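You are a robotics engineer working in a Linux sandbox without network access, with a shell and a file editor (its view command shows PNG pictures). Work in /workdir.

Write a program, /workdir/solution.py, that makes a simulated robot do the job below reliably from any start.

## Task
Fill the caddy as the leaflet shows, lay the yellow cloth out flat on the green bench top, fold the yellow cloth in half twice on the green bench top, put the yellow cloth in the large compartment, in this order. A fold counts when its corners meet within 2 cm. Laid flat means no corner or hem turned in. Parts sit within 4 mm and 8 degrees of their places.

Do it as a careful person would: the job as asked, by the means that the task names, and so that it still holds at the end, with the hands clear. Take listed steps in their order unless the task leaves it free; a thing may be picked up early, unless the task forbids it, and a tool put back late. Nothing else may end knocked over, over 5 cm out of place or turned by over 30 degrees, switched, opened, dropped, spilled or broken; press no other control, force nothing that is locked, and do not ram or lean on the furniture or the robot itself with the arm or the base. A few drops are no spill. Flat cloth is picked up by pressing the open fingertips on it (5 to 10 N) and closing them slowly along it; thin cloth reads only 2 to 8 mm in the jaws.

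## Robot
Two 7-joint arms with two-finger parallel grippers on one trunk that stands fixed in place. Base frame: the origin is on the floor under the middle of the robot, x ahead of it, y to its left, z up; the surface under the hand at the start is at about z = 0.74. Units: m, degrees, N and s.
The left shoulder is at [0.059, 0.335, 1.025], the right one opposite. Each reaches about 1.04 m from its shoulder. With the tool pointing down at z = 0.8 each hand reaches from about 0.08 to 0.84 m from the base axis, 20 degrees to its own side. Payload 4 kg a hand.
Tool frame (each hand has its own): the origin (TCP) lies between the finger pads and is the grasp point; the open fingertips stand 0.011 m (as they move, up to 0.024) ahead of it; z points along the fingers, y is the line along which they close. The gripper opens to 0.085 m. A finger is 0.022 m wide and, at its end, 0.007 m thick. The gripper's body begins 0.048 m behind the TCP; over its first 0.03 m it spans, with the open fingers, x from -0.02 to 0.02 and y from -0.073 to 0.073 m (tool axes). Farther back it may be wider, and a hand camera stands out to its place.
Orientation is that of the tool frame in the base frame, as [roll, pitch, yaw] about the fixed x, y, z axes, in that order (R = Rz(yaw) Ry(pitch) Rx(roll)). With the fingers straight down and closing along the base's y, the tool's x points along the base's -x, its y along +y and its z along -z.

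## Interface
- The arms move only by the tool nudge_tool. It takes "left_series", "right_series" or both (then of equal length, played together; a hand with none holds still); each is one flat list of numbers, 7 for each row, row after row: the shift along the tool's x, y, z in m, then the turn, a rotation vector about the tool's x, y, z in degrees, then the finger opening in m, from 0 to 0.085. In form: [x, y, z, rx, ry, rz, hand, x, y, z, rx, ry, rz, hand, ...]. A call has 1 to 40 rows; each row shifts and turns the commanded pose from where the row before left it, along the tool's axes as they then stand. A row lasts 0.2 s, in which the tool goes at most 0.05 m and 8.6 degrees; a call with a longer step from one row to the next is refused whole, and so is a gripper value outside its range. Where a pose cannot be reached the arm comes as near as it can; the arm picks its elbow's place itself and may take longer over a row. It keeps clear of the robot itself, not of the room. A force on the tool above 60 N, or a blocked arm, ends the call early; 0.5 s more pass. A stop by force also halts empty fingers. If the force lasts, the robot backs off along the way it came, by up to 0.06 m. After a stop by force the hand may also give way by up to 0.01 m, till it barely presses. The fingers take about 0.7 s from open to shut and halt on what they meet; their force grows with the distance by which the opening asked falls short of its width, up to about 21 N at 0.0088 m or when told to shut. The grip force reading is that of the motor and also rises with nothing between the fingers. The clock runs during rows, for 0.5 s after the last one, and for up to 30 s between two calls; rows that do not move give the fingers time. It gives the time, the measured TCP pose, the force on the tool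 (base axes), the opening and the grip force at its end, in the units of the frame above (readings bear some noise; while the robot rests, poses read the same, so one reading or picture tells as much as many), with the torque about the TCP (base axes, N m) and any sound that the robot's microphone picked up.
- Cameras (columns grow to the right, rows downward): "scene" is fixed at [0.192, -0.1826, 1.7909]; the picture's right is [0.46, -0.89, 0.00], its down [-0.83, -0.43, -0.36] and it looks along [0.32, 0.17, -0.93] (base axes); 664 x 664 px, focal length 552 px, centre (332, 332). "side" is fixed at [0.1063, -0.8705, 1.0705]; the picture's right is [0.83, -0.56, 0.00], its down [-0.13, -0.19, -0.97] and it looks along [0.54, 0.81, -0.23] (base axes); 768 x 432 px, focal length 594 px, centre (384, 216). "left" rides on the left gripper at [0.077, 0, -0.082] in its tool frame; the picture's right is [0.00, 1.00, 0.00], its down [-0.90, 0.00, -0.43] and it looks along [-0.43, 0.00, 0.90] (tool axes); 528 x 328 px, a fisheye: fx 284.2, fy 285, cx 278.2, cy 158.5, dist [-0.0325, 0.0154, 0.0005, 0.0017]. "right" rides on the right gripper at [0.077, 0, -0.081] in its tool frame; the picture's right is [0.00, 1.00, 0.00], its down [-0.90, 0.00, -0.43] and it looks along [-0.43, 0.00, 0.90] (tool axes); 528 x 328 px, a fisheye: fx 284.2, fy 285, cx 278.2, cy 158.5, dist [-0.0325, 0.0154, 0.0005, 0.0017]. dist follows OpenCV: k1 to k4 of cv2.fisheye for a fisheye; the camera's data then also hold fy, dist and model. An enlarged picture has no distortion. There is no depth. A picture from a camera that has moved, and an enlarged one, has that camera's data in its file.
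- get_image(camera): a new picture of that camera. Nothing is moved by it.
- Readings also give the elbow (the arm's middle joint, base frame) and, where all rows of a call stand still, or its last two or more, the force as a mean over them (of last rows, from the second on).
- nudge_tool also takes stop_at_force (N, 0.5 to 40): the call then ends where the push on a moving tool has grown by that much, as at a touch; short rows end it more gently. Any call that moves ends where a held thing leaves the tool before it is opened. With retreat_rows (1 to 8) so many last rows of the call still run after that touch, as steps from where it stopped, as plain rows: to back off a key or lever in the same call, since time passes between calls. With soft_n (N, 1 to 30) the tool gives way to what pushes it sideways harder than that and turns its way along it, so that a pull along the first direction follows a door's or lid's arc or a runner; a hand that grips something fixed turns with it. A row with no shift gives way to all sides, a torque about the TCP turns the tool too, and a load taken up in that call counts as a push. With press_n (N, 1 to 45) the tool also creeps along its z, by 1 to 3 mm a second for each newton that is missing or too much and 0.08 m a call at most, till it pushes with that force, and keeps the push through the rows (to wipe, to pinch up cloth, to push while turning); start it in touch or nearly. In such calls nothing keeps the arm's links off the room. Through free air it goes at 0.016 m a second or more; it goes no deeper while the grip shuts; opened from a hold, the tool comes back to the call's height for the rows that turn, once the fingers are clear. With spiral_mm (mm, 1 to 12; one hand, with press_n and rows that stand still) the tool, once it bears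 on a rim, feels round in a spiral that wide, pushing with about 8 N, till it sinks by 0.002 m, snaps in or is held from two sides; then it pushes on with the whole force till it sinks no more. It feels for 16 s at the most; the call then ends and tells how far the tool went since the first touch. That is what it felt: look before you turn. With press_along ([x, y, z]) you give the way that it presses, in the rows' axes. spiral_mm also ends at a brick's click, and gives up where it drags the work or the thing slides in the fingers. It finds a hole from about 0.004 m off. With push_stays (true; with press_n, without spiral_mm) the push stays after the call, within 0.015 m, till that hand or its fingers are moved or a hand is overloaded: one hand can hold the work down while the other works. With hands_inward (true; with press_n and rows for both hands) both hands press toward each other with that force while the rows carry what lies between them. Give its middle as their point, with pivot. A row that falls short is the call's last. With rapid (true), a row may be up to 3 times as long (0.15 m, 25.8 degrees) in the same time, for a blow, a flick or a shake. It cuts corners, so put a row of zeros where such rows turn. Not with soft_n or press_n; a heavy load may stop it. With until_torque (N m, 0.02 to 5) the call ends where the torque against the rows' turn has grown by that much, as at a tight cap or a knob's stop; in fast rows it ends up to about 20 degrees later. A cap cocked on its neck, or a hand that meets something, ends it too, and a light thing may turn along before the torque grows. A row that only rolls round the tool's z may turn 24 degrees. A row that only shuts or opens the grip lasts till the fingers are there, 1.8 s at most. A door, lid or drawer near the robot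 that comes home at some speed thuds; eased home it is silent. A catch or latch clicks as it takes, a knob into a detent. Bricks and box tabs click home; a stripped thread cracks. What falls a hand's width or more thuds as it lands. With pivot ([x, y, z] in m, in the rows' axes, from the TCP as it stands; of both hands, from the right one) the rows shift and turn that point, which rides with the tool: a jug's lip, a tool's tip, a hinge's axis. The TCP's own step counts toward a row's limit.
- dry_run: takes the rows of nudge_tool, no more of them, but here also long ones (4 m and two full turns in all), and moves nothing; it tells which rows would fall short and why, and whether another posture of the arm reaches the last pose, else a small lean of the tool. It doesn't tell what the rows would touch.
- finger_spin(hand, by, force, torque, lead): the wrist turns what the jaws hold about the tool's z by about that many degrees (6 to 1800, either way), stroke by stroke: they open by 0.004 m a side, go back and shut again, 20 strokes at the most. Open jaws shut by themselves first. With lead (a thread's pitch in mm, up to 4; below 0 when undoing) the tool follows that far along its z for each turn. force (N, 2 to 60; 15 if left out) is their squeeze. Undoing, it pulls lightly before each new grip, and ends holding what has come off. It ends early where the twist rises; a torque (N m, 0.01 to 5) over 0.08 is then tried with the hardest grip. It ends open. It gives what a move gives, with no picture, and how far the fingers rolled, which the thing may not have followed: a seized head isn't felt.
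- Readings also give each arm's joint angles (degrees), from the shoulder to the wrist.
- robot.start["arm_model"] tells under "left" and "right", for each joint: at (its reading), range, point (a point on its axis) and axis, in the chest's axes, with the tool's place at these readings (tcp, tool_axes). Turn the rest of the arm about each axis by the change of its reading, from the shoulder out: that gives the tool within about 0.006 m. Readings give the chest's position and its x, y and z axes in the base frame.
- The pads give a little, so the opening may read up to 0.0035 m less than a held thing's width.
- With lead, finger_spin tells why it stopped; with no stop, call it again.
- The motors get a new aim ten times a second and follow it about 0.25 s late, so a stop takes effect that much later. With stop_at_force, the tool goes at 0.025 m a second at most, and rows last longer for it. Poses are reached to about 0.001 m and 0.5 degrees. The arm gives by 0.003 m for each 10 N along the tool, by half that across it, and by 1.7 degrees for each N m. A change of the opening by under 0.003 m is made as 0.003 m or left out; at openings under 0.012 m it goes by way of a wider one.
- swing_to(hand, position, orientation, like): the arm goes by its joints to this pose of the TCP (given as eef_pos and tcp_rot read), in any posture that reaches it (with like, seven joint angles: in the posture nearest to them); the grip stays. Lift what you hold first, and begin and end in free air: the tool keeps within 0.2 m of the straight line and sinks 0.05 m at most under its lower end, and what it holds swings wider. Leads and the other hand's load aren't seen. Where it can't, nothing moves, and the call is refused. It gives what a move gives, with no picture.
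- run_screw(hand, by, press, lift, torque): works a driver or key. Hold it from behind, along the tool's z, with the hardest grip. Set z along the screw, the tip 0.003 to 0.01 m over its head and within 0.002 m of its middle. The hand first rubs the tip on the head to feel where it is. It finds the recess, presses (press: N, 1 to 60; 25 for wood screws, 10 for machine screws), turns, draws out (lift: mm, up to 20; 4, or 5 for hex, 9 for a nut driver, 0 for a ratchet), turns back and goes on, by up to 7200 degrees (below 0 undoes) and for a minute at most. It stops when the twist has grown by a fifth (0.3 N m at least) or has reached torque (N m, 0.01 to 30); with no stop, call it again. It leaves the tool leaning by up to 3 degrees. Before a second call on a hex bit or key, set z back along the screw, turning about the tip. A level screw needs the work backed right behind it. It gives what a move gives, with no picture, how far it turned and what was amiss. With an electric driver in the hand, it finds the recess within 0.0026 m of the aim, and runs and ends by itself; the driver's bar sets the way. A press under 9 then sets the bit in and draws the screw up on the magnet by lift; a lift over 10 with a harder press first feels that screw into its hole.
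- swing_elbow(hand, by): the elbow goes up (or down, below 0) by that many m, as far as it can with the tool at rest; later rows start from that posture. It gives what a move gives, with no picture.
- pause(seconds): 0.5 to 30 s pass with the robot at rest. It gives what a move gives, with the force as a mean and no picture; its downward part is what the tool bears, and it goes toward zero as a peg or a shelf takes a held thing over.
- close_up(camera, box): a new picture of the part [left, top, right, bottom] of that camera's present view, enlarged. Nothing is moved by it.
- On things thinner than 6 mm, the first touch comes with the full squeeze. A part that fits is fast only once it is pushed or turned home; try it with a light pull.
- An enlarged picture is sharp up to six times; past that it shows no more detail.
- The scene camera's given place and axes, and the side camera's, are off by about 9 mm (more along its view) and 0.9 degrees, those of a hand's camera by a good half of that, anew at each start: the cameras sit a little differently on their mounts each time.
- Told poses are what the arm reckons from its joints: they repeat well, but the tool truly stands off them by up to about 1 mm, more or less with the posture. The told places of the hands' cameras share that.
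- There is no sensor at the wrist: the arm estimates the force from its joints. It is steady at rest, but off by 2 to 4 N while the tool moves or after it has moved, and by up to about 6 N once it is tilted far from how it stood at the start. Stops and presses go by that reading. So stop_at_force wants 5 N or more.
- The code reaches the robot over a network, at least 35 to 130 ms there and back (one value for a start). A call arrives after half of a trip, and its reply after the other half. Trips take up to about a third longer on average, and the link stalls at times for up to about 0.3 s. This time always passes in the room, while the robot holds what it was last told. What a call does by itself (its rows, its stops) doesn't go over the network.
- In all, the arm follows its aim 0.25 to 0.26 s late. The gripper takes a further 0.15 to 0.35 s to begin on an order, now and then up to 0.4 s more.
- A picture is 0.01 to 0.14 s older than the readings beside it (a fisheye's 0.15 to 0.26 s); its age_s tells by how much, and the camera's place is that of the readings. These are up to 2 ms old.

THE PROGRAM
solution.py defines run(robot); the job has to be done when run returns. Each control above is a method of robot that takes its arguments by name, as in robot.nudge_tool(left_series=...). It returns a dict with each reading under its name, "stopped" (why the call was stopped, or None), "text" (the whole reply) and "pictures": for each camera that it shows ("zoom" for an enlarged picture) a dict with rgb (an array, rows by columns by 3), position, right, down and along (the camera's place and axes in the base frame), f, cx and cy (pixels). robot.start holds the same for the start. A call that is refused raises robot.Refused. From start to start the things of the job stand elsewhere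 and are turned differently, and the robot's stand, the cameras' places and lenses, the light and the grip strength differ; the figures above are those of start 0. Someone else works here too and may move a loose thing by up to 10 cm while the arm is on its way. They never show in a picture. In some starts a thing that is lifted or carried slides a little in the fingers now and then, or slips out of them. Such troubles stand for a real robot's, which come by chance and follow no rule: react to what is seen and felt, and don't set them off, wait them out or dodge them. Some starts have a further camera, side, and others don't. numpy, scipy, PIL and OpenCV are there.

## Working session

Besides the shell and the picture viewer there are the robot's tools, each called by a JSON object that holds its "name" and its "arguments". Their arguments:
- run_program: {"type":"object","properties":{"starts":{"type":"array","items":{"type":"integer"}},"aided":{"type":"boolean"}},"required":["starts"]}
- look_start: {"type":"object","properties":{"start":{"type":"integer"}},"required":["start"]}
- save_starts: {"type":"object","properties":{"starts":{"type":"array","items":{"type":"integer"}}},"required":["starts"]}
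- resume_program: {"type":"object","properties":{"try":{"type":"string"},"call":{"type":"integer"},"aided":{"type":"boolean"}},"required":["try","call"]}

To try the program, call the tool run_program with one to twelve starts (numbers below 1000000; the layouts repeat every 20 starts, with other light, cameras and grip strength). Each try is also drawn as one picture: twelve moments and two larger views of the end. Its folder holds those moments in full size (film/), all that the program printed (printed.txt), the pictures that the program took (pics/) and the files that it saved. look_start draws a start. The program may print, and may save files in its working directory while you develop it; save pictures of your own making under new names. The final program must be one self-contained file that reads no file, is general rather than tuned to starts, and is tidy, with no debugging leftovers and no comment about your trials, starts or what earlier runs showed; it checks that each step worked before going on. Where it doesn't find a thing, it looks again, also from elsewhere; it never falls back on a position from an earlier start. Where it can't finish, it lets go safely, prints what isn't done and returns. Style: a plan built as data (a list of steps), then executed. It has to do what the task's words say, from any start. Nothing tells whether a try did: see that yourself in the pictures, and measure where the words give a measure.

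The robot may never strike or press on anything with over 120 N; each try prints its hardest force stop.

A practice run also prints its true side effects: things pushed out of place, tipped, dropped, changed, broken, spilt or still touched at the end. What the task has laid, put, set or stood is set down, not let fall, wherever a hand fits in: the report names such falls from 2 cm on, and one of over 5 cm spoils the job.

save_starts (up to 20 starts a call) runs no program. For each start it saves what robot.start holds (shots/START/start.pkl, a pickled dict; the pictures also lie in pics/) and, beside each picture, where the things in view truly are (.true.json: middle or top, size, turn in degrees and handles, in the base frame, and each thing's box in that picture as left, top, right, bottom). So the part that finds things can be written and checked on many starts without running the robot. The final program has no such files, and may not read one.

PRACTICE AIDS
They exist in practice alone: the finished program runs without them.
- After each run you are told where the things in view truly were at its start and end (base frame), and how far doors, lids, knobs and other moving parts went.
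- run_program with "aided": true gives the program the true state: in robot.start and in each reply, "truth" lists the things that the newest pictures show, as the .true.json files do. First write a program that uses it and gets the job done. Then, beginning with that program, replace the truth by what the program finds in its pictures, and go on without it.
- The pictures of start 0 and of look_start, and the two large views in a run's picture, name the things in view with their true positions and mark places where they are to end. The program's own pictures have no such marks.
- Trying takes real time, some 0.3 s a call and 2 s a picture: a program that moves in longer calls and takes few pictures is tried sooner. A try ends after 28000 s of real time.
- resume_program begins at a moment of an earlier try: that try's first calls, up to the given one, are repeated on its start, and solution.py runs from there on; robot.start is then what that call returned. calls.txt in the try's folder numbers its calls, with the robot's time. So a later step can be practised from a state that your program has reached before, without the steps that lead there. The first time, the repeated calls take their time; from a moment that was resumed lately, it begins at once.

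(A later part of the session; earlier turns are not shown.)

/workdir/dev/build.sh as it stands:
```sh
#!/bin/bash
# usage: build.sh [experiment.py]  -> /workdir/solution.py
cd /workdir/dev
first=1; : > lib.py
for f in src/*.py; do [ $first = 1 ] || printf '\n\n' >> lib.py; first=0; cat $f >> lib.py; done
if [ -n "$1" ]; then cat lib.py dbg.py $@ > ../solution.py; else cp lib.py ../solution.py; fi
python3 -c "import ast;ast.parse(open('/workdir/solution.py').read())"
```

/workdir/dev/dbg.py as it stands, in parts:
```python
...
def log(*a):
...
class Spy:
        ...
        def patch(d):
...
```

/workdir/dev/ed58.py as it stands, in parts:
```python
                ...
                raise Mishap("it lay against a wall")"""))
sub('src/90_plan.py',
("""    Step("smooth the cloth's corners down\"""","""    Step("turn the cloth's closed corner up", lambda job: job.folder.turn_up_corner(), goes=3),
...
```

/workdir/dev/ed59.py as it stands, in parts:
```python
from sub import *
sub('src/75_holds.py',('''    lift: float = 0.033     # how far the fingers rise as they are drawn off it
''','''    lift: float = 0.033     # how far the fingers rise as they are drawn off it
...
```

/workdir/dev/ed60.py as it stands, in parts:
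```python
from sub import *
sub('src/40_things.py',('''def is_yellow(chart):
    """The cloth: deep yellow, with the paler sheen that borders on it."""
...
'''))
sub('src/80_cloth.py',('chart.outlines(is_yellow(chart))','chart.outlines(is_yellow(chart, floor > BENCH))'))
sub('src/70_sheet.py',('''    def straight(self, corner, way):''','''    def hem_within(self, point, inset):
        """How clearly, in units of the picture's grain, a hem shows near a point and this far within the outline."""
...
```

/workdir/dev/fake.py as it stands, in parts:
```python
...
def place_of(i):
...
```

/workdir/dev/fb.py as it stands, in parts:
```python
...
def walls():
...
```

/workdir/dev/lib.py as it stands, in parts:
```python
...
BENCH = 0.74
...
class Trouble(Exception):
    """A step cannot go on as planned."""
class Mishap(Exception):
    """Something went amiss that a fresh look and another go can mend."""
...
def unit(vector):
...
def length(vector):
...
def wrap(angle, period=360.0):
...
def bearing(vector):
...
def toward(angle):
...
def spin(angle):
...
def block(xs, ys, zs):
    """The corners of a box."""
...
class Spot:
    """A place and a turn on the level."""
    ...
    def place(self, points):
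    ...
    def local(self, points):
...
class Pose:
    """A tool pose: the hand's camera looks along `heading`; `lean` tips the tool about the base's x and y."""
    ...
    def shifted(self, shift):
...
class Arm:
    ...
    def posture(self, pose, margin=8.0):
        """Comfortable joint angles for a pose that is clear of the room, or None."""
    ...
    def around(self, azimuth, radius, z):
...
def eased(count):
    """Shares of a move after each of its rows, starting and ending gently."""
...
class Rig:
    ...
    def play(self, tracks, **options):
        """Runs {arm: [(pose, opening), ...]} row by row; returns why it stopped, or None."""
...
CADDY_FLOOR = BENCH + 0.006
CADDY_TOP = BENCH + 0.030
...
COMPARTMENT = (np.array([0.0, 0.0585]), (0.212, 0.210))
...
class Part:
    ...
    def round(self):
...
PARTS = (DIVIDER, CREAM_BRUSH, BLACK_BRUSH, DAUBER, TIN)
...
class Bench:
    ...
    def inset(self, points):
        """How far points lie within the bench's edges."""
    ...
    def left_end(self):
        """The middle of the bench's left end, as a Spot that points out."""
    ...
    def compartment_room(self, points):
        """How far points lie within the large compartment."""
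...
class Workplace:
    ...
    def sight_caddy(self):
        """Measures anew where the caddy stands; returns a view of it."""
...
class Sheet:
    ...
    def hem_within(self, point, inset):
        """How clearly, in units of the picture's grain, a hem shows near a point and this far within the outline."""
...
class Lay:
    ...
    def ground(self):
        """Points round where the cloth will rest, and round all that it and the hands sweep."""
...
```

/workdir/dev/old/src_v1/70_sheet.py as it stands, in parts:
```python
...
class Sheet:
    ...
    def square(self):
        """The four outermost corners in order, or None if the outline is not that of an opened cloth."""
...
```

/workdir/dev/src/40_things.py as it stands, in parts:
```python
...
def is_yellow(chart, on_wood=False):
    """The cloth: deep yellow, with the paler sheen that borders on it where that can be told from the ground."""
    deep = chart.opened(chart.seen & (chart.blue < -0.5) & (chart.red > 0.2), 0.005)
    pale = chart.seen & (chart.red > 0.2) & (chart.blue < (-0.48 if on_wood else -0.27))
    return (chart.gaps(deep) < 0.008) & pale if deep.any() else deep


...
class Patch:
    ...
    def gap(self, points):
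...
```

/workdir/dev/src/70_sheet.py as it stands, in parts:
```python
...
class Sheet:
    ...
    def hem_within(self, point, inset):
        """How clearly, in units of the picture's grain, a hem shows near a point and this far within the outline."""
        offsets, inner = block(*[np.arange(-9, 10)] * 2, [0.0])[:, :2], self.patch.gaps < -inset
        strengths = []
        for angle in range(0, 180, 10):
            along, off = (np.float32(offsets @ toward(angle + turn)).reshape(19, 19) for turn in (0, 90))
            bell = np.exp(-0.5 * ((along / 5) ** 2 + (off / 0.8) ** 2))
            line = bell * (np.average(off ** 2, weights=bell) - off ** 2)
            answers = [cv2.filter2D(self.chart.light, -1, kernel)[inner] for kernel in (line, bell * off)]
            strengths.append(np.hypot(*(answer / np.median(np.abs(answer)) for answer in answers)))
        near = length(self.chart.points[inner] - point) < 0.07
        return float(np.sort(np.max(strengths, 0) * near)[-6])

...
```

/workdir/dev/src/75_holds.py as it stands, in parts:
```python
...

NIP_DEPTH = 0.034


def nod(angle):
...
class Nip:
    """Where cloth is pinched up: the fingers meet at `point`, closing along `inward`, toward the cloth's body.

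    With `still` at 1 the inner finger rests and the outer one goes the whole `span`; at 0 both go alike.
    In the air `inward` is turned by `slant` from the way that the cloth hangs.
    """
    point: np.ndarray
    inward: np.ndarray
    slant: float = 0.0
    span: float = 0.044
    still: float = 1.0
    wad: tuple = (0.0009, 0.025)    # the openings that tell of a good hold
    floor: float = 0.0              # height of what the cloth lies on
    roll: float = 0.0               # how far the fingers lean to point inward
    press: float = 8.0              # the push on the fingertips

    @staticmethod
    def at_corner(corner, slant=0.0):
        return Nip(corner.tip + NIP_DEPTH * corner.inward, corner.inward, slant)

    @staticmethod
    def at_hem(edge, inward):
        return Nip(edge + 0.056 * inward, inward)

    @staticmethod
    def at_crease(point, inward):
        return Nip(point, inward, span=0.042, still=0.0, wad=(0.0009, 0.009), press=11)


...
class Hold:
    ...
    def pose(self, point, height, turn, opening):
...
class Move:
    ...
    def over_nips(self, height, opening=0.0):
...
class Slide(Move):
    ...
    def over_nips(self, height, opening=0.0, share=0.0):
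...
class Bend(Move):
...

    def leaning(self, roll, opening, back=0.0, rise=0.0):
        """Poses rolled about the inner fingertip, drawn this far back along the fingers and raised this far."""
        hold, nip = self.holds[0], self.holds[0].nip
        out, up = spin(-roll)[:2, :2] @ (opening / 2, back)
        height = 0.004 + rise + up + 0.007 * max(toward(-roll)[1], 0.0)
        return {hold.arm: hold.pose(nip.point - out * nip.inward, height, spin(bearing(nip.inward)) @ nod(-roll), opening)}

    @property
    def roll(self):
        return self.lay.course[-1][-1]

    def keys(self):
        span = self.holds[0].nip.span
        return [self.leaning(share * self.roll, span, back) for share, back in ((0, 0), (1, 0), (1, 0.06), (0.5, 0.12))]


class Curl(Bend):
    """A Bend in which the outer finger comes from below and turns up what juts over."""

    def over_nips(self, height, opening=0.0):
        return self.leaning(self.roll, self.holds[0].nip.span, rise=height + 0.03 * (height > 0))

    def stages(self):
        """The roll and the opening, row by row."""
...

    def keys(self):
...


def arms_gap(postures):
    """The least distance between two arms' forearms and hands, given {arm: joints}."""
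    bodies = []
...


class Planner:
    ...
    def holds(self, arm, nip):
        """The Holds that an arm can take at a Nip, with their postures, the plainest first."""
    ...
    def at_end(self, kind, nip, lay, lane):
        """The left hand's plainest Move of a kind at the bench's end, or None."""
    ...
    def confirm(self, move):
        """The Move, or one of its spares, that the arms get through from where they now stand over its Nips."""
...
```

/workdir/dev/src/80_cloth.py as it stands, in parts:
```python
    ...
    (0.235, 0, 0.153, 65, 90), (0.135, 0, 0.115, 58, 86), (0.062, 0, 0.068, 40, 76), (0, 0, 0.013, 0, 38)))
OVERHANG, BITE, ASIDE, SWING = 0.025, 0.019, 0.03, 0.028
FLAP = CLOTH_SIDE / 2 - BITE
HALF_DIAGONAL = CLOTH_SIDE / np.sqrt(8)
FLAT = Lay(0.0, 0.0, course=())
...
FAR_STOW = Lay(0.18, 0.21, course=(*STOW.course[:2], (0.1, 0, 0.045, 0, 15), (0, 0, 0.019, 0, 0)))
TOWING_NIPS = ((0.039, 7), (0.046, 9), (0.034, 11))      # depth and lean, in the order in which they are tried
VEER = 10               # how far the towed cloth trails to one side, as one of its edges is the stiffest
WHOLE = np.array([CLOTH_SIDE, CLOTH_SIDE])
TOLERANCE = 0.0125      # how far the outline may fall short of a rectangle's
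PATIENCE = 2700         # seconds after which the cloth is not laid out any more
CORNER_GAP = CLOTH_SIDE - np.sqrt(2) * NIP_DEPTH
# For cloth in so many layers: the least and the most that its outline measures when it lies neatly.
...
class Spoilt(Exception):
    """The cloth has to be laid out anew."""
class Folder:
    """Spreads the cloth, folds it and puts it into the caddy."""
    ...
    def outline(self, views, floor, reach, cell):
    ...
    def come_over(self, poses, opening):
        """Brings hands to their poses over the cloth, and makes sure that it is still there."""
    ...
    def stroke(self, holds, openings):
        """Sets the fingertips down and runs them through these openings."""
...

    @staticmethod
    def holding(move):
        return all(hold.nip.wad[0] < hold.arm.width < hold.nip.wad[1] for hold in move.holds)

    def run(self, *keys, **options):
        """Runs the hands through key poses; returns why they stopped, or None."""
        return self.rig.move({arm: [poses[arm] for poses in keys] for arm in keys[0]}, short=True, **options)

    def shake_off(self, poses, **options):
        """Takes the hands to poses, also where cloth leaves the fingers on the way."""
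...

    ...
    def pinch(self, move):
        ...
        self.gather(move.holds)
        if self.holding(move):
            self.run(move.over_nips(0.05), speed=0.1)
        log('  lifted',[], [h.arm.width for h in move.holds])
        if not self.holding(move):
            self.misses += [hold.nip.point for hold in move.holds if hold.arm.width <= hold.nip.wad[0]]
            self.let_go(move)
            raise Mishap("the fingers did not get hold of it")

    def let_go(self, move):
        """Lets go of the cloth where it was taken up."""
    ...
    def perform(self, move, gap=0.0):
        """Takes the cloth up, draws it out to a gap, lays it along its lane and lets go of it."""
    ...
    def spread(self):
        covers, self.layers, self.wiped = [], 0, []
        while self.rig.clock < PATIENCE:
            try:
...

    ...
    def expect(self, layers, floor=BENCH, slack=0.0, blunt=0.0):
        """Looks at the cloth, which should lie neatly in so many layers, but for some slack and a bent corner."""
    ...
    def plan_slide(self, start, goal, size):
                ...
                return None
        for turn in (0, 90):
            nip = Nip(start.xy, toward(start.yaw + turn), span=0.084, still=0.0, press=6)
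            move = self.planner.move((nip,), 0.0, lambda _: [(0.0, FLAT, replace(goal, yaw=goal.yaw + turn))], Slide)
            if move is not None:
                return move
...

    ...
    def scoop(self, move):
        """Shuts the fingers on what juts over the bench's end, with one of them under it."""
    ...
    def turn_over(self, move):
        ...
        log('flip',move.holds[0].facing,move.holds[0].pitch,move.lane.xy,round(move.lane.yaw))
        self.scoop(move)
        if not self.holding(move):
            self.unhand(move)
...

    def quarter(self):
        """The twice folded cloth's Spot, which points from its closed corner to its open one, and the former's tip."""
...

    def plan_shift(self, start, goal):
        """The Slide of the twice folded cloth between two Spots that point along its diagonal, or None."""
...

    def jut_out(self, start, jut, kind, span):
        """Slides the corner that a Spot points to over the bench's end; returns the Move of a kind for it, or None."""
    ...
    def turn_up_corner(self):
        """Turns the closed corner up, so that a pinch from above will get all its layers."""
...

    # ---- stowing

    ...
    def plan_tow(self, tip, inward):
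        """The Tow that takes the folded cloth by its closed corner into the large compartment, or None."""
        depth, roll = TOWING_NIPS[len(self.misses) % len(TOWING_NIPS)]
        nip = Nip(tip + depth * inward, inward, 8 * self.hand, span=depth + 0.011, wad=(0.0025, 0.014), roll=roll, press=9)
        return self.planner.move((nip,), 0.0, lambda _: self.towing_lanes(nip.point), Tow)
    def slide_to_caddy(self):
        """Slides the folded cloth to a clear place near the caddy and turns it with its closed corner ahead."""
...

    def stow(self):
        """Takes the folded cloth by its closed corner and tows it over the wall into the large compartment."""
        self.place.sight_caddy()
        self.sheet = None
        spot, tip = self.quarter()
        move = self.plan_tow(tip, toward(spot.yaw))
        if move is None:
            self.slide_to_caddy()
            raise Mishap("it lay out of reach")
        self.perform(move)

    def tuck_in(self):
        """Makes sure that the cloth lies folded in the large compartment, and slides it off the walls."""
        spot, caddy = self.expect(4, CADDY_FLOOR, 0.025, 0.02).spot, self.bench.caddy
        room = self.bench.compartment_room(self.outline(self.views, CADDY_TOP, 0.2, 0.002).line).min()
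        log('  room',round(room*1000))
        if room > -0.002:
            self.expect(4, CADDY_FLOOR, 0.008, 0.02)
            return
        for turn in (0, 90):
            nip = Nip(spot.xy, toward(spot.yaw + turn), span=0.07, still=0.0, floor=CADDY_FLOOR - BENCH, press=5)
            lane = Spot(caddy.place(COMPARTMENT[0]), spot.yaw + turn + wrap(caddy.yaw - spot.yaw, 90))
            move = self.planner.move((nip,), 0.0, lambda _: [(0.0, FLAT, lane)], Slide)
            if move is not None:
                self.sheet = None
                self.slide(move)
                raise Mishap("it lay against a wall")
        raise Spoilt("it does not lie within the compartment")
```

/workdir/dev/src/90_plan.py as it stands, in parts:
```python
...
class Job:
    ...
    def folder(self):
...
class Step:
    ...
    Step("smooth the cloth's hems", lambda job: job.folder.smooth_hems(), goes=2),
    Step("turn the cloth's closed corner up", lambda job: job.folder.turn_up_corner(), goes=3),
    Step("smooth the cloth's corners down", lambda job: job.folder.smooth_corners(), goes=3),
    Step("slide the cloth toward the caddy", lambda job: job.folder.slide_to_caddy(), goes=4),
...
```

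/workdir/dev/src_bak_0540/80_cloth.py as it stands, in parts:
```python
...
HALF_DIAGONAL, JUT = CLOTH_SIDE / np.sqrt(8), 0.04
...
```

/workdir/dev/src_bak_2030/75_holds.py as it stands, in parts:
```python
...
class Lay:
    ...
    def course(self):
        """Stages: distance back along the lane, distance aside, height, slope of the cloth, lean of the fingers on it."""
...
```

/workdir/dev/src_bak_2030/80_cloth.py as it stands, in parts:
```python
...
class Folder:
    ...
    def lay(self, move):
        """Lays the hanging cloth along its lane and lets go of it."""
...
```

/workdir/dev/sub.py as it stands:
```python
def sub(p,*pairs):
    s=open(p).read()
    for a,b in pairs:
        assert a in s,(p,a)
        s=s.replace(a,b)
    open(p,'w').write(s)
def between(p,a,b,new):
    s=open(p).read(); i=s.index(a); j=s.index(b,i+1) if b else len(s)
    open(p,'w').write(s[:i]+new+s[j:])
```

```bash
cd /workdir/dev; grep -n "class Patch" -A16 src/*.py; cat > ed61.py <<'E'
from sub import *
sub('src/40_things.py',('''    pale = chart.seen & (chart.red > 0.2) & (chart.blue < (-0.48 if on_wood else -0.27))
''','''    pale = chart.seen & (chart.red > 0.2) & (chart.blue < (-chart.red - 0.02 if on_wood else -0.27))
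'''),('''"""The cloth: deep yellow, with the paler sheen that borders on it where that can be told from the ground."""''','''"""The cloth: deep yellow, with the paler sheen that borders on it; wood is as pale as that, but redder."""'''))
sub('src/70_sheet.py',('''        offsets, inner = block(*[np.arange(-9, 10)] * 2, [0.0])[:, :2], self.patch.gaps < -inset
''','''        offsets, inner = block(*[np.arange(-9, 10)] * 2, [0.0])[:, :2], self.patch.gap(self.chart.points) < -inset
'''))
E
python3 ed61.py; ./build.sh; python3 t_cad4.py
```

```text
src/40_things.py:199:class Patch:
src/40_things.py-200-    """A flat outline on the bench, which may be empty."""
src/40_things.py-201-
src/40_things.py-202-    def __init__(self, chart, mask):
src/40_things.py-203-        self.chart, self.gaps = chart, chart.gaps(mask) - 1.0
src/40_things.py-204-
src/40_things.py-205-    def gap(self, points):
src/40_things.py-206-        return self.chart.read(self.gaps, points) + 1.0
src/40_things.py-207-
src/40_things.py-208-    def middle(self, otherwise):
src/40_things.py-209-        """The point that lies deepest in it."""
src/40_things.py-210-        deepest = np.unravel_index(np.argmin(self.gaps), self.gaps.shape)
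src/40_things.py-211-        return self.chart.points[deepest] if self.gaps[deepest] < -1.0 else otherwise
src/40_things.py-212-
src/40_things.py-213-
src/40_things.py-214-class Bench:
src/40_things.py-215-    """What is known of the bench top and of the things on it."""
C 150/165/15   7 11 [155. 153.] 0.934 lack  8 tip  5 area 1.027   6.2   6.2   6.2   6.2
C 157/180/15   7 11 [153. 146.] 0.967 lack  3 tip  4 area 1.005   5.7   5.7   5.7   5.6
C 145/149/17  11 21 [152. 152.] 0.961 lack  3 tip  6 area 1.031   8.0   7.7   5.9   5.7
C 145/153/22  13 22 [157. 152.] 0.938 lack  4 tip  6 area 1.047   5.3   5.3   5.3   5.3
C 145/153/23  13 22 [159. 155.] 0.942 lack  2 tip  5 area 1.085   5.5   5.5   5.5   5.5
C 145/152/13  17 20 [157. 148.] 0.942 lack  3 tip  5 area 1.022   5.9   5.8   5.9   5.9
C 145/152/14  17 20 [158. 150.] 0.948 lack  1 tip  6 area 1.050   6.1   6.0   6.0   5.8
C 157/176/16  18 21 [155. 152.] 0.953 lack  5 tip  8 area 1.044   5.7   5.7   5.7   5.7
C 157/177/20  19 21 [152. 145.] 0.923 lack 22 tip  7 area 0.945   8.4   6.3   6.3   6.2
C 157/177/21  19 21 [151. 149.] 0.957 lack 11 tip  4 area 0.999  92.4  92.8  66.3  41.5
C 161/154/1   20 32 [161. 152.] 0.928 lack  2 tip 13 area 1.057  21.1  13.1  12.8  11.7
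C 158/154/4   21 21 [161. 153.] 0.933 lack  3 tip 14 area 1.069  14.9   6.8   6.7   6.7
C 157/173/10  22 25 [155. 151.] 0.956 lack  3 tip  4 area 1.040  25.7  25.9  26.1  25.4
C 150/170/13  23 23 [160. 155.] 0.937 lack  2 tip 14 area 1.086  61.2  17.1   7.2   5.7
C 157/175/16  26 27 [161. 147.] 0.924 lack 11 tip  4 area 1.020  24.6  24.8  19.7  14.4
C 157/175/17  26 27 [164. 149.] 0.918 lack  9 tip  4 area 1.042  21.0  21.1  15.5  12.8
C 150/169/14  26 26 [167. 148.] 0.904 lack 11 tip 14 area 1.039  17.2  15.9  14.7   8.6
C 145/151/16  27 27 [152. 151.] 0.958 lack  4 tip  7 area 1.018  13.8  11.2  10.1   9.2
C 145/150/19  27 39 [155. 152.] 0.937 lack  6 tip 11 area 1.028  46.5  38.6  31.4  31.4
C 151/154/5   33 40 [159. 153.] 0.915 lack  6 tip 12 area 1.037  17.5  17.4  17.5  17.7
C 157/179/30  33 37 [155. 150.] 0.930 lack  7 tip  3 area 1.009  17.0  12.3  12.2  12.4
C 157/179/29  34 37 [162. 149.] 0.918 lack  9 tip  2 area 1.033  37.6  30.6  20.5  20.6
C 160/154/1   39 44 [167. 153.] 0.839 lack 17 tip 20 area 0.998  34.4  18.1  17.6  17.5
C 145/154/21  46 54 [148. 146.] 0.932 lack 13 tip 10 area 0.937  15.7  14.0  12.4  11.1
  157/178/27   5 11 [152. 151.] 0.956 lack  4 tip  8 area 1.023   6.3   5.9   5.9   5.9
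  150/171/11   5  7 [153. 151.] 0.980 lack  0 tip  4 area 1.054   5.5   5.5   5.4   5.3
  150/171/13   5  8 [153. 151.] 0.965 lack  4 tip  3 area 1.034   5.6   5.6   5.7   5.7
  157/180/14   6  9 [156. 151.] 0.957 lack  0 tip  7 area 1.052   5.8   5.8   5.7   5.6
  150/171/8    6 14 [152. 152.] 0.963 lack  1 tip  4 area 1.035   6.3   6.4   6.4   6.4
  150/161/15   6  9 [151. 149.] 0.962 lack  2 tip  3 area 1.008   5.9   6.0   6.0   6.0
  150/171/14   6  8 [153. 151.] 0.957 lack  6 tip  3 area 1.027   5.9   5.8   5.7   5.7
  150/171/16   6  8 [152. 151.] 0.956 lack  4 tip  3 area 1.024   5.5   5.5   5.5   5.5
  150/171/17   6  7 [152. 151.] 0.955 lack  6 tip  3 area 1.026   6.0   6.0   6.0   6.0
  150/171/15   6  8 [152. 151.] 0.963 lack  4 tip  3 area 1.029   5.7   5.7   5.7   5.7
  150/171/12   6  8 [152. 149.] 0.977 lack  3 tip  3 area 1.031   5.5   5.6   5.6   5.6
  157/178/29   6  9 [152. 151.] 0.963 lack  1 tip  5 area 1.034   5.7   5.7   5.7   5.7
  157/181/17   8  8 [156. 155.] 0.950 lack  1 tip  5 area 1.070   6.0   6.0   6.0   6.0
  157/180/12   8 14 [153. 151.] 0.961 lack  2 tip  6 area 1.031   6.1   6.0   6.0   5.9
  150/165/14   9 13 [153. 153.] 0.962 lack  1 tip  3 area 1.050   6.3   6.3   6.2   6.2
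  150/169/11  10 14 [152. 152.] 0.950 lack  6 tip  9 area 1.023   7.0   7.0   7.0   7.0
  157/177/17  10 12 [150. 149.] 0.978 lack  4 tip  6 area 1.015  26.3   9.3   6.2   6.1
  157/182/29  10 11 [152. 150.] 0.977 lack  1 tip  5 area 1.037  12.1   7.2   7.3   7.3
  150/169/13  10 12 [153. 151.] 0.964 lack  2 tip  6 area 1.034   6.0   6.0   6.0   5.9
  150/168/23  10 23 [152. 149.] 0.950 lack  3 tip  4 area 1.006   5.8   5.8   5.9   5.9
  157/173/7   10 16 [154. 154.] 0.951 lack  2 tip  8 area 1.051  34.6  14.5   6.6   6.0
  150/165/12  11 23 [156. 152.] 0.937 lack  6 tip 11 area 1.034   5.8   5.8   5.7   5.7
  157/181/14  11 15 [155. 155.] 0.954 lack  2 tip  9 area 1.066   6.5   6.1   6.1   6.1
  157/181/16  12 12 [158. 153.] 0.961 lack  2 tip  7 area 1.080   5.9   5.7   5.7   5.7
  157/173/9   12 16 [154. 152.] 0.961 lack  2 tip  6 area 1.047   5.6   5.7   5.7   5.7
  150/163/15  12 13 [152. 149.] 0.956 lack  5 tip  7 area 1.004   5.9   5.9   5.9   5.8
  157/179/11  13 14 [151. 150.] 0.961 lack  1 tip  3 area 1.014  28.3  26.1   7.1   5.6
  150/163/16  13 13 [149. 147.] 0.953 lack 17 tip  8 area 0.973   5.5   5.6   5.6   5.6
  150/163/17  13 13 [149. 147.] 0.957 lack 16 tip  7 area 0.976   5.8   5.8   5.9   5.9
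  157/177/19  13 14 [150. 149.] 0.968 lack  4 tip  6 area 1.012   5.7   5.7   5.6   5.6
  157/175/15  14 16 [151. 150.] 0.973 lack  4 tip  7 area 1.023  27.5  16.1   6.3   6.0
  157/175/12  14 18 [152. 150.] 0.960 lack  5 tip  8 area 1.023  43.5  43.8  44.4  45.1
  157/172/27  15 19 [155. 152.] 0.939 lack  5 tip 10 area 1.034   6.2   6.2   6.2   6.2
  150/170/10  15 21 [156. 152.] 0.954 lack  2 tip  9 area 1.052   7.5   7.5   7.4   7.3
  157/182/12  15 16 [153. 151.] 0.966 lack  3 tip  8 area 1.041   5.3   5.3   5.3   5.4
  158/154/3   16 16 [156. 153.] 0.945 lack  0 tip  5 area 1.054   6.5   6.5   6.6   6.6
  158/154/1   16 30 [155. 151.] 0.961 lack  4 tip 10 area 1.048   5.7   5.6   5.7   5.7
  158/154/0   16 31 [155. 152.] 0.960 lack  4 tip 11 area 1.053   6.6   6.7   6.8   6.8
  150/163/13  17 26 [152. 149.] 0.946 lack  6 tip  8 area 1.003   6.9   6.1   6.1   6.2
  157/176/15  18 19 [154. 151.] 0.972 lack  4 tip  8 area 1.048   6.1   6.2   6.1   6.1
  150/170/12  19 19 [156. 152.] 0.958 lack  2 tip  7 area 1.056   6.8   6.7   6.7   6.6
  150/168/11  19 25 [155. 152.] 0.916 lack  8 tip 12 area 1.008   8.9   7.3   7.0   7.0
  150/168/12  19 25 [157. 154.] 0.915 lack  7 tip 15 area 1.033   7.9   6.9   6.6   5.9
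  157/172/25  20 25 [154. 153.] 0.938 lack  4 tip  9 area 1.030  32.4  17.5   6.4   6.1
  157/174/20  20 20 [151. 151.] 0.968 lack  2 tip  6 area 1.028   6.1   6.2   6.2   6.2
  157/174/18  21 25 [154. 151.] 0.964 lack  2 tip  7 area 1.044  46.7  47.3  48.1  28.4
  157/179/27  23 30 [156. 151.] 0.939 lack  7 tip  7 area 1.034  14.1  14.3  14.4  14.5
  157/182/10  23 30 [152. 151.] 0.969 lack  2 tip  5 area 1.035  41.6  35.7  20.8   8.6
  157/179/28  23 29 [155. 149.] 0.951 lack  3 tip  5 area 1.026   7.7   7.5   7.6   7.7
  157/179/25  25 30 [153. 151.] 0.960 lack  3 tip  4 area 1.029   5.8   5.7   5.7   5.7
  150/164/14  26 27 [160. 151.] 0.910 lack  5 tip 15 area 1.023   6.3   6.2   6.1   6.1
  150/164/15  26 27 [156. 153.] 0.904 lack  6 tip 14 area 1.006  13.6  13.0  11.4   9.9
  150/160/19  28 29 [155. 152.] 0.921 lack  9 tip 13 area 1.012  36.1  34.5  34.2  33.6
  150/160/20  28 29 [151. 149.] 0.946 lack  7 tip  9 area 0.995  53.3  50.6  47.0  40.7
  150/168/27  29 29 [156. 155.] 0.893 lack 15 tip 17 area 1.001  29.7  11.2   5.9   5.9
  150/162/24  31 33 [155. 148.] 0.943 lack  6 tip 11 area 1.009   6.1   6.1   6.1   5.5
  157/178/15  31 33 [163. 153.] 0.945 lack  4 tip 12 area 1.099   5.8   5.8   5.8   5.9
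  157/178/16  31 33 [163. 154.] 0.940 lack  0 tip  7 area 1.104   5.6   5.6   5.6   5.6
  150/171/19  31 32 [156. 150.] 0.963 lack  4 tip 10 area 1.050  12.5  10.1   9.2   9.3
  150/168/28  35 35 [155. 146.] 0.785 lack 42 tip 21 area 0.830   5.7   5.7   5.7   5.8
  157/176/13  44 46 [156. 154.] 0.955 lack  5 tip 12 area 1.068   8.8   6.0   6.0   6.0
  150/160/21  45 45 [160. 150.] 0.881 lack 13 tip 14 area 0.983   8.5   6.0   6.0   6.0
3.933006763458252
```

```bash
cd /workdir/dev; cat > ed62.py <<'E'
from sub import *
C,H,P='src/80_cloth.py','src/75_holds.py','src/90_plan.py'
between(H,'class Curl(Bend):','def arms_gap','')
sub(H,('''    def leaning(self, roll, opening, back=0.0, rise=0.0):
        """Poses rolled about the inner fingertip, drawn this far back along the fingers and raised this far."""
        hold, nip = self.holds[0], self.holds[0].nip
        out, up = spin(-roll)[:2, :2] @ (opening / 2, back)
        height = 0.004 + rise + up + 0.007 * max(toward(-roll)[1], 0.0)
        return {hold.arm: hold.pose(nip.point - out * nip.inward, height, spin(bearing(nip.inward)) @ nod(-roll), opening)}

    @property
    def roll(self):
        return self.lay.course[-1][-1]

    def keys(self):
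        span = self.holds[0].nip.span
        return [self.leaning(share * self.roll, span, back) for share, back in ((0, 0), (1, 0), (1, 0.06), (0.5, 0.12))]
''','''    def leaning(self, share, back=0.0):
        """Poses rolled about the inner fingertip by a share of the Lay's lean, and drawn this far back."""
        hold, nip, roll = self.holds[0], self.holds[0].nip, share * self.lay.course[-1][-1]
        out, up = spin(-roll)[:2, :2] @ (nip.span / 2, back)
        return {hold.arm: hold.pose(nip.point - out * nip.inward, 0.004 + up, spin(bearing(nip.inward)) @ nod(-roll), nip.span)}

    def keys(self):
        return [self.leaning(share, back) for share, back in ((0, 0), (1, 0), (1, 0.06), (0.5, 0.12))]
'''),('''NIP_DEPTH = 0.034
''','''NIP_DEPTH = 0.034
THINNEST = 0.0009           # the least opening with cloth between the fingers
'''),('wad: tuple = (0.0009, 0.025)    #','wad: tuple = (THINNEST, 0.025)  #'),('wad=(0.0009, 0.009)','wad=(THINNEST, 0.009)'))
between(C,'    def quarter(self):','    def plan_shift','''    def quarter(self, floor=BENCH, slack=0.006):
        """The twice folded cloth's Spot, which points from its closed corner to its open one, and the former's tip."""
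        sheet = self.expect(4, floor, slack, blunt=0.06)
        inward = min((toward(sheet.spot.yaw + turn) for turn in (45, 135, 225, 315)), key=lambda way: way @ self.closed)
        self.closed = -inward
        tip = sheet.spot.place(np.sign(sheet.spot.local(sheet.spot.xy - inward)) * sheet.size / 2)
        return Spot(sheet.spot.xy, bearing(inward)), tip

    def check_corners(self, inset):
        """Makes sure that no layer ends this far short of the others at the open corner."""
        log('  hem',round(self.sheet.hem_within(self.sheet.spot.xy - HALF_DIAGONAL * self.closed, inset),1))
        if self.sheet.hem_within(self.sheet.spot.xy - HALF_DIAGONAL * self.closed, inset) > 9.5:
            raise Spoilt("its corners do not meet")

''')
between(C,'    def jut_out(self','    # ---- stowing','''    def jut_out(self):
        """Slides the open corner over the bench's end; returns the Bend for it, or None."""
        start, end = self.quarter()[0], self.bench.left_end()
        goals = [replace(end, xy=end.place([JUT - HALF_DIAGONAL, aside])) for aside in np.arange(-0.3, 0.3, 0.02)]
        goals = [goal for goal in goals if self.bench.inset(goal.place([-0.07, 0.0])) > HALF_DIAGONAL + 0.005]
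        for roll, goal in itertools.product((55, 48, 40), sorted(goals, key=lambda goal: length(goal.xy - start.xy))[:8]):
            nip = Nip(goal.place([HALF_DIAGONAL - JUT - 0.009, 0.0]), -toward(goal.yaw), span=0.037, press=6)
            move = self.planner.at_end(Bend, nip, replace(FLAT, course=((0, 0, 0, 0, roll),)), goal)
            slide = move and self.plan_shift(start, goal)
            if slide is not None:
                self.slide(slide)
                return move
        return None

    def smooth_corners(self):
        """Bends the four open corners down over the bench's end, so that they lie close."""
        move = self.jut_out()
        if move is not None:
            arm, span = move.holds[0].arm, move.holds[0].nip.span
            log('bend',move.holds[0].facing,move.holds[0].pitch,move.lane.xy)
            self.come_over(move.over_nips(0.06), 0.0)
            self.planner.confirm(move)
            self.stroke(move.holds, np.linspace(0.0, span, 6))
            rest = arm.aim.pos - move.leaning(0)[arm].pos
            self.rig.play({arm: [(move.leaning(share)[arm].shifted(rest), span) for share in (*eased(10), 1, 1)]})
            log('  bowed',arm.force,arm.width)
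            for poses in move.keys()[2:]:
                self.shake_off(poses, speed=0.12)

''')
between(C,'    def stow(self):',None,'''    def stow(self):
        """Takes the folded cloth by its closed corner and tows it over the wall into the large compartment."""
        self.place.sight_caddy()
        self.sheet = None
        spot, tip = self.quarter()
        self.check_corners(0.017)
        move = self.plan_tow(tip, toward(spot.yaw))
        if move is None:
            self.slide_to_caddy()
            raise Mishap("it lay out of reach")
        self.perform(move)
        self.closed = -toward(self.last.lane.yaw)

    def plan_centring(self, spot):
        """The Slide that sets the cloth square in the middle of the large compartment."""
        caddy = self.bench.caddy
        for yaw in (spot.yaw, spot.yaw + 90):
            nip = Nip(spot.xy, toward(yaw), span=0.07, still=0.0, floor=CADDY_FLOOR - BENCH, press=5)
            lane = Spot(caddy.place(COMPARTMENT[0]), yaw + wrap(caddy.yaw - yaw, 90))
            move = self.planner.move((nip,), 0.0, lambda _: [(0.0, FLAT, lane)], Slide)
            if move is not None:
                return move
        raise Spoilt("no hand can slide it off the walls")

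    def tuck_in(self):
        """Makes sure that the cloth lies neatly in the large compartment, and slides it off the walls."""
        for _ in range(3):
            self.quarter(CADDY_FLOOR, slack=0.025)
            room = self.bench.compartment_room(self.outline(self.views, CADDY_TOP, 0.2, 0.002).line).min()
            log('  room',round(room*1000))
            if room > 0.0:
                self.expect(4, CADDY_FLOOR, slack=0.001)
                return self.check_corners(0.013)
            move, self.sheet = self.plan_centring(self.sheet.spot), None
            self.slide(move)
        raise Spoilt("it does not lie within the compartment")
''')
sub(C,('''OVERHANG, BITE, ASIDE, SWING = 0.025, 0.019, 0.03, 0.028
''','''OVERHANG, JUT = 0.025, 0.04                 # how far its end and its open corner are slid over the bench's end
BITE, ASIDE, SWING = 0.019, 0.03, 0.028     # where its end is held, and how far that swings out as it is turned over
'''),
('''TOWING_NIPS = ((0.039, 7), (0.046, 9), (0.034, 11))      # depth and lean, in the order in which they are tried
''','''# Depth, lean and least wad of the Nips at the closed corner, in the order in which they are tried.
TOWING_NIPS = ((0.04, 9, 0.0036), (0.046, 11, 0.0036), (0.036, 12, 0.003), (0.04, 7, 0.0022))
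'''),
('''PATIENCE = 2700         # seconds after which the cloth is not laid out any more
''','''LAST_START = 2100       # seconds after which the cloth is left as it lies rather than laid out anew
PATIENCE = LAST_START + 500
'''),
('''        depth, roll = TOWING_NIPS''','''        depth, roll, least = TOWING_NIPS'''),('wad=(0.0025, 0.014)','wad=(least, 0.014)'),
('''    @staticmethod
    def holding(move):
        return all(hold.nip.wad[0] < hold.arm.width < hold.nip.wad[1] for hold in move.holds)
''','''    @staticmethod
    def caught(move):
        """Whether the fingers have closed on as much cloth as they should."""
        return all(hold.nip.wad[0] < hold.arm.width < hold.nip.wad[1] for hold in move.holds)

    @staticmethod
    def holding(move):
        return all(hold.arm.width > THINNEST for hold in move.holds)
'''),
('''        if self.holding(move):
            self.run(move.over_nips(0.05), speed=0.1)
        log('  lifted',[], [h.arm.width for h in move.holds])
        if not self.holding(move):
            self.misses += [hold.nip.point for hold in move.holds if hold.arm.width <= hold.nip.wad[0]]
            self.let_go(move)
            raise Mishap("the fingers did not get hold of it")
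''','''        if self.caught(move):
            self.run(move.over_nips(0.05), speed=0.1)
            log('  lifted',[], [h.arm.width for h in move.holds])
            if self.holding(move):
                return
        self.misses += [hold.nip.point for hold in move.holds if hold.arm.width <= hold.nip.wad[0]]
        self.let_go(move)
        raise Mishap("the fingers did not get hold of it")
'''),
('''        self.scoop(move)
        if not self.holding(move):''','''        self.scoop(move)
        if not self.caught(move):'''),
('''        for turn in (0, 90):
            nip = Nip(start.xy, toward(start.yaw + turn), span=0.084, still=0.0, press=6)
            move = self.planner.move((nip,), 0.0, lambda _: [(0.0, FLAT, replace(goal, yaw=goal.yaw + turn))], Slide)
''','''        point = start.xy + max(0.055 - self.bench.inset(start.xy), 0.0) * unit(self.home - start.xy)
        for turn in (0, 90):
            nip = Nip(point, toward(start.yaw + turn), span=0.084, still=0.0, press=6)
            lane = Spot(goal.place(start.local(point)), goal.yaw + turn)
            move = self.planner.move((nip,), 0.0, lambda _: [(0.0, FLAT, lane)], Slide)
'''),
('''        covers, self.layers, self.wiped = [], 0, []
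        while''','''        """Lays the cloth out till its outline is a whole square."""
        if self.rig.clock > LAST_START:
            raise Trouble("it is too late to lay the cloth out anew")
        covers, self.layers, self.wiped = [], 0, []
        while'''))
sub(P,('''    Step("turn the cloth's closed corner up", lambda job: job.folder.turn_up_corner(), goes=3),
''',''))
E
python3 ed62.py && ./build.sh empty.py && cat > t_b2.py <<'E'
from fake import *
lib.log=lambda *a: None
p=place_of(19); p.bench.seated=list(PARTS); F=Folder(p); F.hand=1
for a in p.arms:
    home=Pose(a.around(a.sign*47,0.40,1.02),a.sign*110); a.aim=a.pose=home; a.joints=a.posture(home)
got=[]; F.slide=got.append
for y in (0.535,0.565,0.58):
    F.quarter=lambda:(Spot(np.array([0.41,y]),90.6),None); t=time.time()
    F.slide_to_caddy(); print(got[-1].holds[0].nip.point,got[-1].lane,time.time()-t)
F.quarter=lambda:(Spot(np.array([0.43,0.4]),-45),None); m=F.jut_out(); print(m.lane,[list(k.values())[0].pos.round(3) for k in m.keys()])
c=p.bench.caddy; m=F.plan_centring(Spot(c.place(COMPARTMENT[0])+0.02,c.yaw+15)); print(m.lane)
E
python3 t_b2.py; cat src/58_retrieving.py
```

```text
[0.41  0.535] Spot(xy=array([0.425, 0.025]), yaw=153.36562955487238) 1.838118314743042
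[0.414  0.5423] Spot(xy=array([0.4357, 0.0046]), yaw=153.36562955487238) 2.0901925563812256
[0.4164 0.5425] Spot(xy=array([ 0.4425, -0.0087]), yaw=153.36562955487238) 2.024386167526245
Spot(xy=array([0.428 , 0.5334]), yaw=90.0) [array([0.428, 0.607, 0.766]), array([0.428, 0.617, 0.742]), array([0.428, 0.666, 0.776]), array([0.428, 0.67 , 0.862])]
Spot(xy=array([ 0.5731, -0.3385]), yaw=np.float64(326.52270821358036))
class Retriever(Handler):
    """Finds a part that has gone astray and stands it upright on the open bench."""

    def __init__(self, place):
        super().__init__(place)
        self.noted = None

    def retrieve(self, part, last):
        """Leaves the part among the bench's spots; `last` is the Spot where it was last seen or felt, if any."""
        for spot in self.whereabouts(part, last):
            for _ in range(5):
                found = self.inspect(part, spot)
                if found is None:
                    break
                lie, spot, share = found
                if lie is part and share > 0.65:
                    self.bench.spots[part] = spot
                    return
                spot = self.right(part, lie, spot)
        raise Mishap("it is not in sight")

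    # ---- finding

    def whereabouts(self, part, last):
        """Spots on the bench at which the part may be."""
        if last is not None and self.bench.caddy.gap(last.xy, CADDY_SIZE) > -0.03:
            yield last
        for shift, least in (((0.0, 0.0), 0.5), ((-0.06, 0.03), 0.25)):
            if (spot := self.in_caddy(part, least)) is not None:
                if self.bench.caddy.gap(spot.xy, CADDY_SIZE) > -0.005:
                    yield spot
                yield self.clear_away(part, spot, CADDY_FLOOR)
            views = self.place.survey(shift, but=part)
            for outline in self.bench.strays(views, self.bench.top.xy, self.bench.reach, 0.0025)[:4]:
                yield bounding(outline)[0]

    def chart_caddy(self):
        view = self.place.sight_caddy()
        return self.bench.caddy, Chart([view], CADDY_TOP, self.bench.caddy.xy, 0.27, 0.0015)

    def note_caddy(self):
        """Keeps a picture of the caddy, against which a part that falls into it will show."""
        self.noted = self.chart_caddy()

    def in_caddy(self, part, least):
        """The Spot of a part that has come to lie in or on the caddy since that was noted, if it scores `least`, or None."""
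        (was, before), (caddy, now) = self.noted, self.chart_caddy()
        points = was.place(caddy.local(now.points))
        change = np.dstack([before.read(old, points) - new for old, new in zip(before.tones(2, 0.3), now.tones(2, 0.3))])
        change = np.clip(length(change / (0.06, 0.06, 0.18)) - 0.5, 0.0, 1.0)
        change *= now.seen & (before.read(before.seen, points) > 0.99) & ~is_green(now) & ~is_yellow(now)
        change *= caddy.gap(now.points, CADDY_SIZE) < part.size[0] / 2
        score, spot = now.best_fit(change, -0.5 * change, (part.size[0] - 0.008, 0.022), (0.012, 0.026), 6)
        log('REC in caddy?',round(score,2),round(float(caddy.gap(spot.xy,CADDY_SIZE)),3),off(part,spot)); CHANGES.append(change)
        return spot if score > least and caddy.gap(spot.xy, CADDY_SIZE) < 0.012 else None

    def inspect(self, part, spot):
        """Looks from close by; returns the part as it lies, its Spot and the share of its outline that fits, or None."""
        target, distance = at_height(spot.xy, BENCH + 0.02), 0.2 + 0.4 * part.size[0]
        arm = self.rig.left if spot.xy[1] > 0 else self.rig.right
        for _ in range(2):
            view = self.place.look_at(arm, target, distance, arm.sign * 100 + wrap(spot.yaw - arm.sign * 100, 180))
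            guesses = [bounding(outline)[0] for outline in self.bench.strays([view], spot.xy, 0.2, 0.0015)[:3]]
            if not guesses:
                return None
            lie, spot, share, likeness = max((make_out(view, part, guess) for guess in guesses),
                                             key=lambda option: option[2] + 2 * option[3])
            log('REC inspect',lie.quarters,round(share,2),round(float(likeness),2),off(part,spot),tr(part) and tr(part)['tilt'])
            if length(spot.xy - target[:2]) < 0.04:
                break
            target = at_height(spot.xy, target[2])
        return (lie, spot, share) if share + 2 * likeness > 1.3 else None

    # ---- righting

    def right(self, part, lie, spot):
        """Brings a part one step nearer to standing on the open bench; returns the Spot where it is left."""
        if lie is part or (self.bench.room(spot.place(lie.shape[0])).min() < 0.008 and lie.quarters == 2):
            return self.clear_away(part, spot, BENCH)
        if part is DIVIDER:
            return self.stand_divider(lie, spot)
        return self.move(lie, spot, BENCH, nod=-68) if lie.round else self.move(lie, spot, BENCH, roll=50)

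    def clear_away(self, part, spot, floor):
        """Takes a part, whichever way it lies, to the open bench."""
        lie = part.fallen(2 if part.round else 1)
        return self.move(replace(lie, doubt=0.03), spot, floor)

    def takes(self, lie, spot, floor, shifts):
        """Ways to grip a part with the fingertips above the things next to it, the best first: (Grasp, Spot, opening)."""
        options = []
        for arm, pitch, shift in itertools.product(self.place.arms, self.PITCHES, shifts):
            grasp = Grasp(arm, lie, pitch, shift)
            for (way, _, strain), spare in itertools.product(grasp.ways(spot, 30 if lie.round else 180), (0.034, 0.014)):
                ground = self.bench.height(grasp.fingers(way, lie.size[1] / 2, (lie.size[1] + spare) / 2 + 0.008))
                tips = max(lie.tips, BENCH + ground.max() + 0.001 - floor)
                cost = 3000 * (tips - lie.tips) + abs(pitch) + 150 * abs(shift - shifts[0]) - 300 * spare + abs(strain) / 50
                options.append((cost, replace(grasp, part=replace(lie, tips=tips)), way, lie.size[1] + spare))
        return [option[1:] for option in sorted(options, key=lambda option: option[0])]

    def landing(self, grasp, spots, roll=0.0):
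        """The first of these Spots on which a grasp can set its part down, or None."""
        for spot in spots:
            for way, _, _ in sorted(grasp.ways(spot, 30 if grasp.part.round else 180, (roll,)), key=lambda way: abs(way[2])):
                pose = grasp.pose(way, BENCH, roll)
                hand = pose.pos[:2] - np.outer((0.05, 0.1, 0.25), pose.axes[:2, 2])
                if self.bench.room(hand[:2]).min() > 0.04 and hand[2, 0] > 0.27:
                    return way
        return None

    def take(self, grasp, spot, floor, opening):
        arm, pose = grasp.arm, grasp.pose(spot, floor)
        self.place.park(self.rig.other(arm))
        self.place.reach(arm, grasp.pose(spot, floor + 0.07), opening=opening, still=2)
        if self.rig.feel(arm, pose, pose.pos[2]):
            self.rig.go(arm, arm.aim.shifted((fingertip(grasp.part.gauge) - fingertip(opening)) * UP))
        log('REC take',arm.side,grasp.pitch,grasp.shift,round(grasp.part.tips,3),opening,'short',round(arm.pose.pos[2]-pose.pos[2],3))
        if not self.clasp(grasp):
            raise Mishap("the fingers did not get hold of it")
        log('  width',arm.width)

    def move(self, lie, spot, floor, roll=0.0, nod=0.0):
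        """Sets a part down on the open bench, rolled toward its foot or nodding so far that it drops on that side."""
        spots = self.free_spots(lie)
        shifts = (0.0,) if lie.size[0] < 0.1 else np.array([0.0, 0.2, -0.2]) * lie.size[0]
        for grasp, way, opening in self.takes(lie, spot, floor, shifts)[:30]:
            tipped, tilt = replace(grasp, pitch=grasp.pitch + nod), roll * np.sign(toward(way.yaw - spot.yaw)[0])
            if (goal := self.landing(tipped, spots, tilt)) is not None:
                log('REC move',roll,nod,goal.xy,goal.yaw)
                self.take(grasp, way, floor, opening)
                self.set_down(tipped, goal, tilt)
                return goal
        raise Trouble(f"no hand can take the {lie.name} up where it lies")

    def stand_divider(self, lie, spot):
        """Takes the flat divider by its edges and passes it to the other hand, which takes it by its faces."""
        spots = self.free_spots(DIVIDER)
        for giver, way, opening in self.takes(lie, spot, BENCH, (0.06,))[:12]:
            taker = Grasp(self.rig.other(giver.arm), DIVIDER, 0, 0.04)
            goal = self.landing(taker, spots)
            for x, heading in itertools.product((0.42, 0.38, 0.46), (0, 180)):
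                middle, roll = np.array([x, 0.0, BENCH + 0.1]), -45 * giver.arm.sign * toward(heading)[0]
                giving, taking = giver.centred(middle, heading, roll), taker.centred(middle, heading + 180, roll)
                ready = taking.shifted(-0.06 * taking.axes[:, 2])
                if goal and all(arm.posture(pose) is not None
                                for arm, pose in ((giver.arm, giving), (taker.arm, taking), (taker.arm, ready))):
                    log('REC hand over',giver.arm.side,x,heading)
                    self.take(giver, way, BENCH, opening)
                    self.pass_on(giver, giving, taker, (ready, taking))
                    self.set_down(taker, goal)
                    return goal
        raise Trouble("the hands cannot stand the divider up")

    def pass_on(self, giver, giving, taker, approach):
        self.rig.travel(giver.arm, giving, giving.pos[2], speed=0.12)
        self.check_hold(giver)
        self.place.reach(taker.arm, approach[0], opening=0.036)
        stopped = self.rig.go(taker.arm, approach[1], speed=0.05, still=2)
        log('  taker',stopped,taker.arm.force); self.rig.robot.get_image(camera='scene')
        if stopped or not self.clasp(taker):
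            self.place.withdraw(taker.arm)
            self.place.park(taker.arm)
            raise Mishap("the other hand did not get hold of it")
        self.place.withdraw(giver.arm)
        self.place.park(giver.arm)
```

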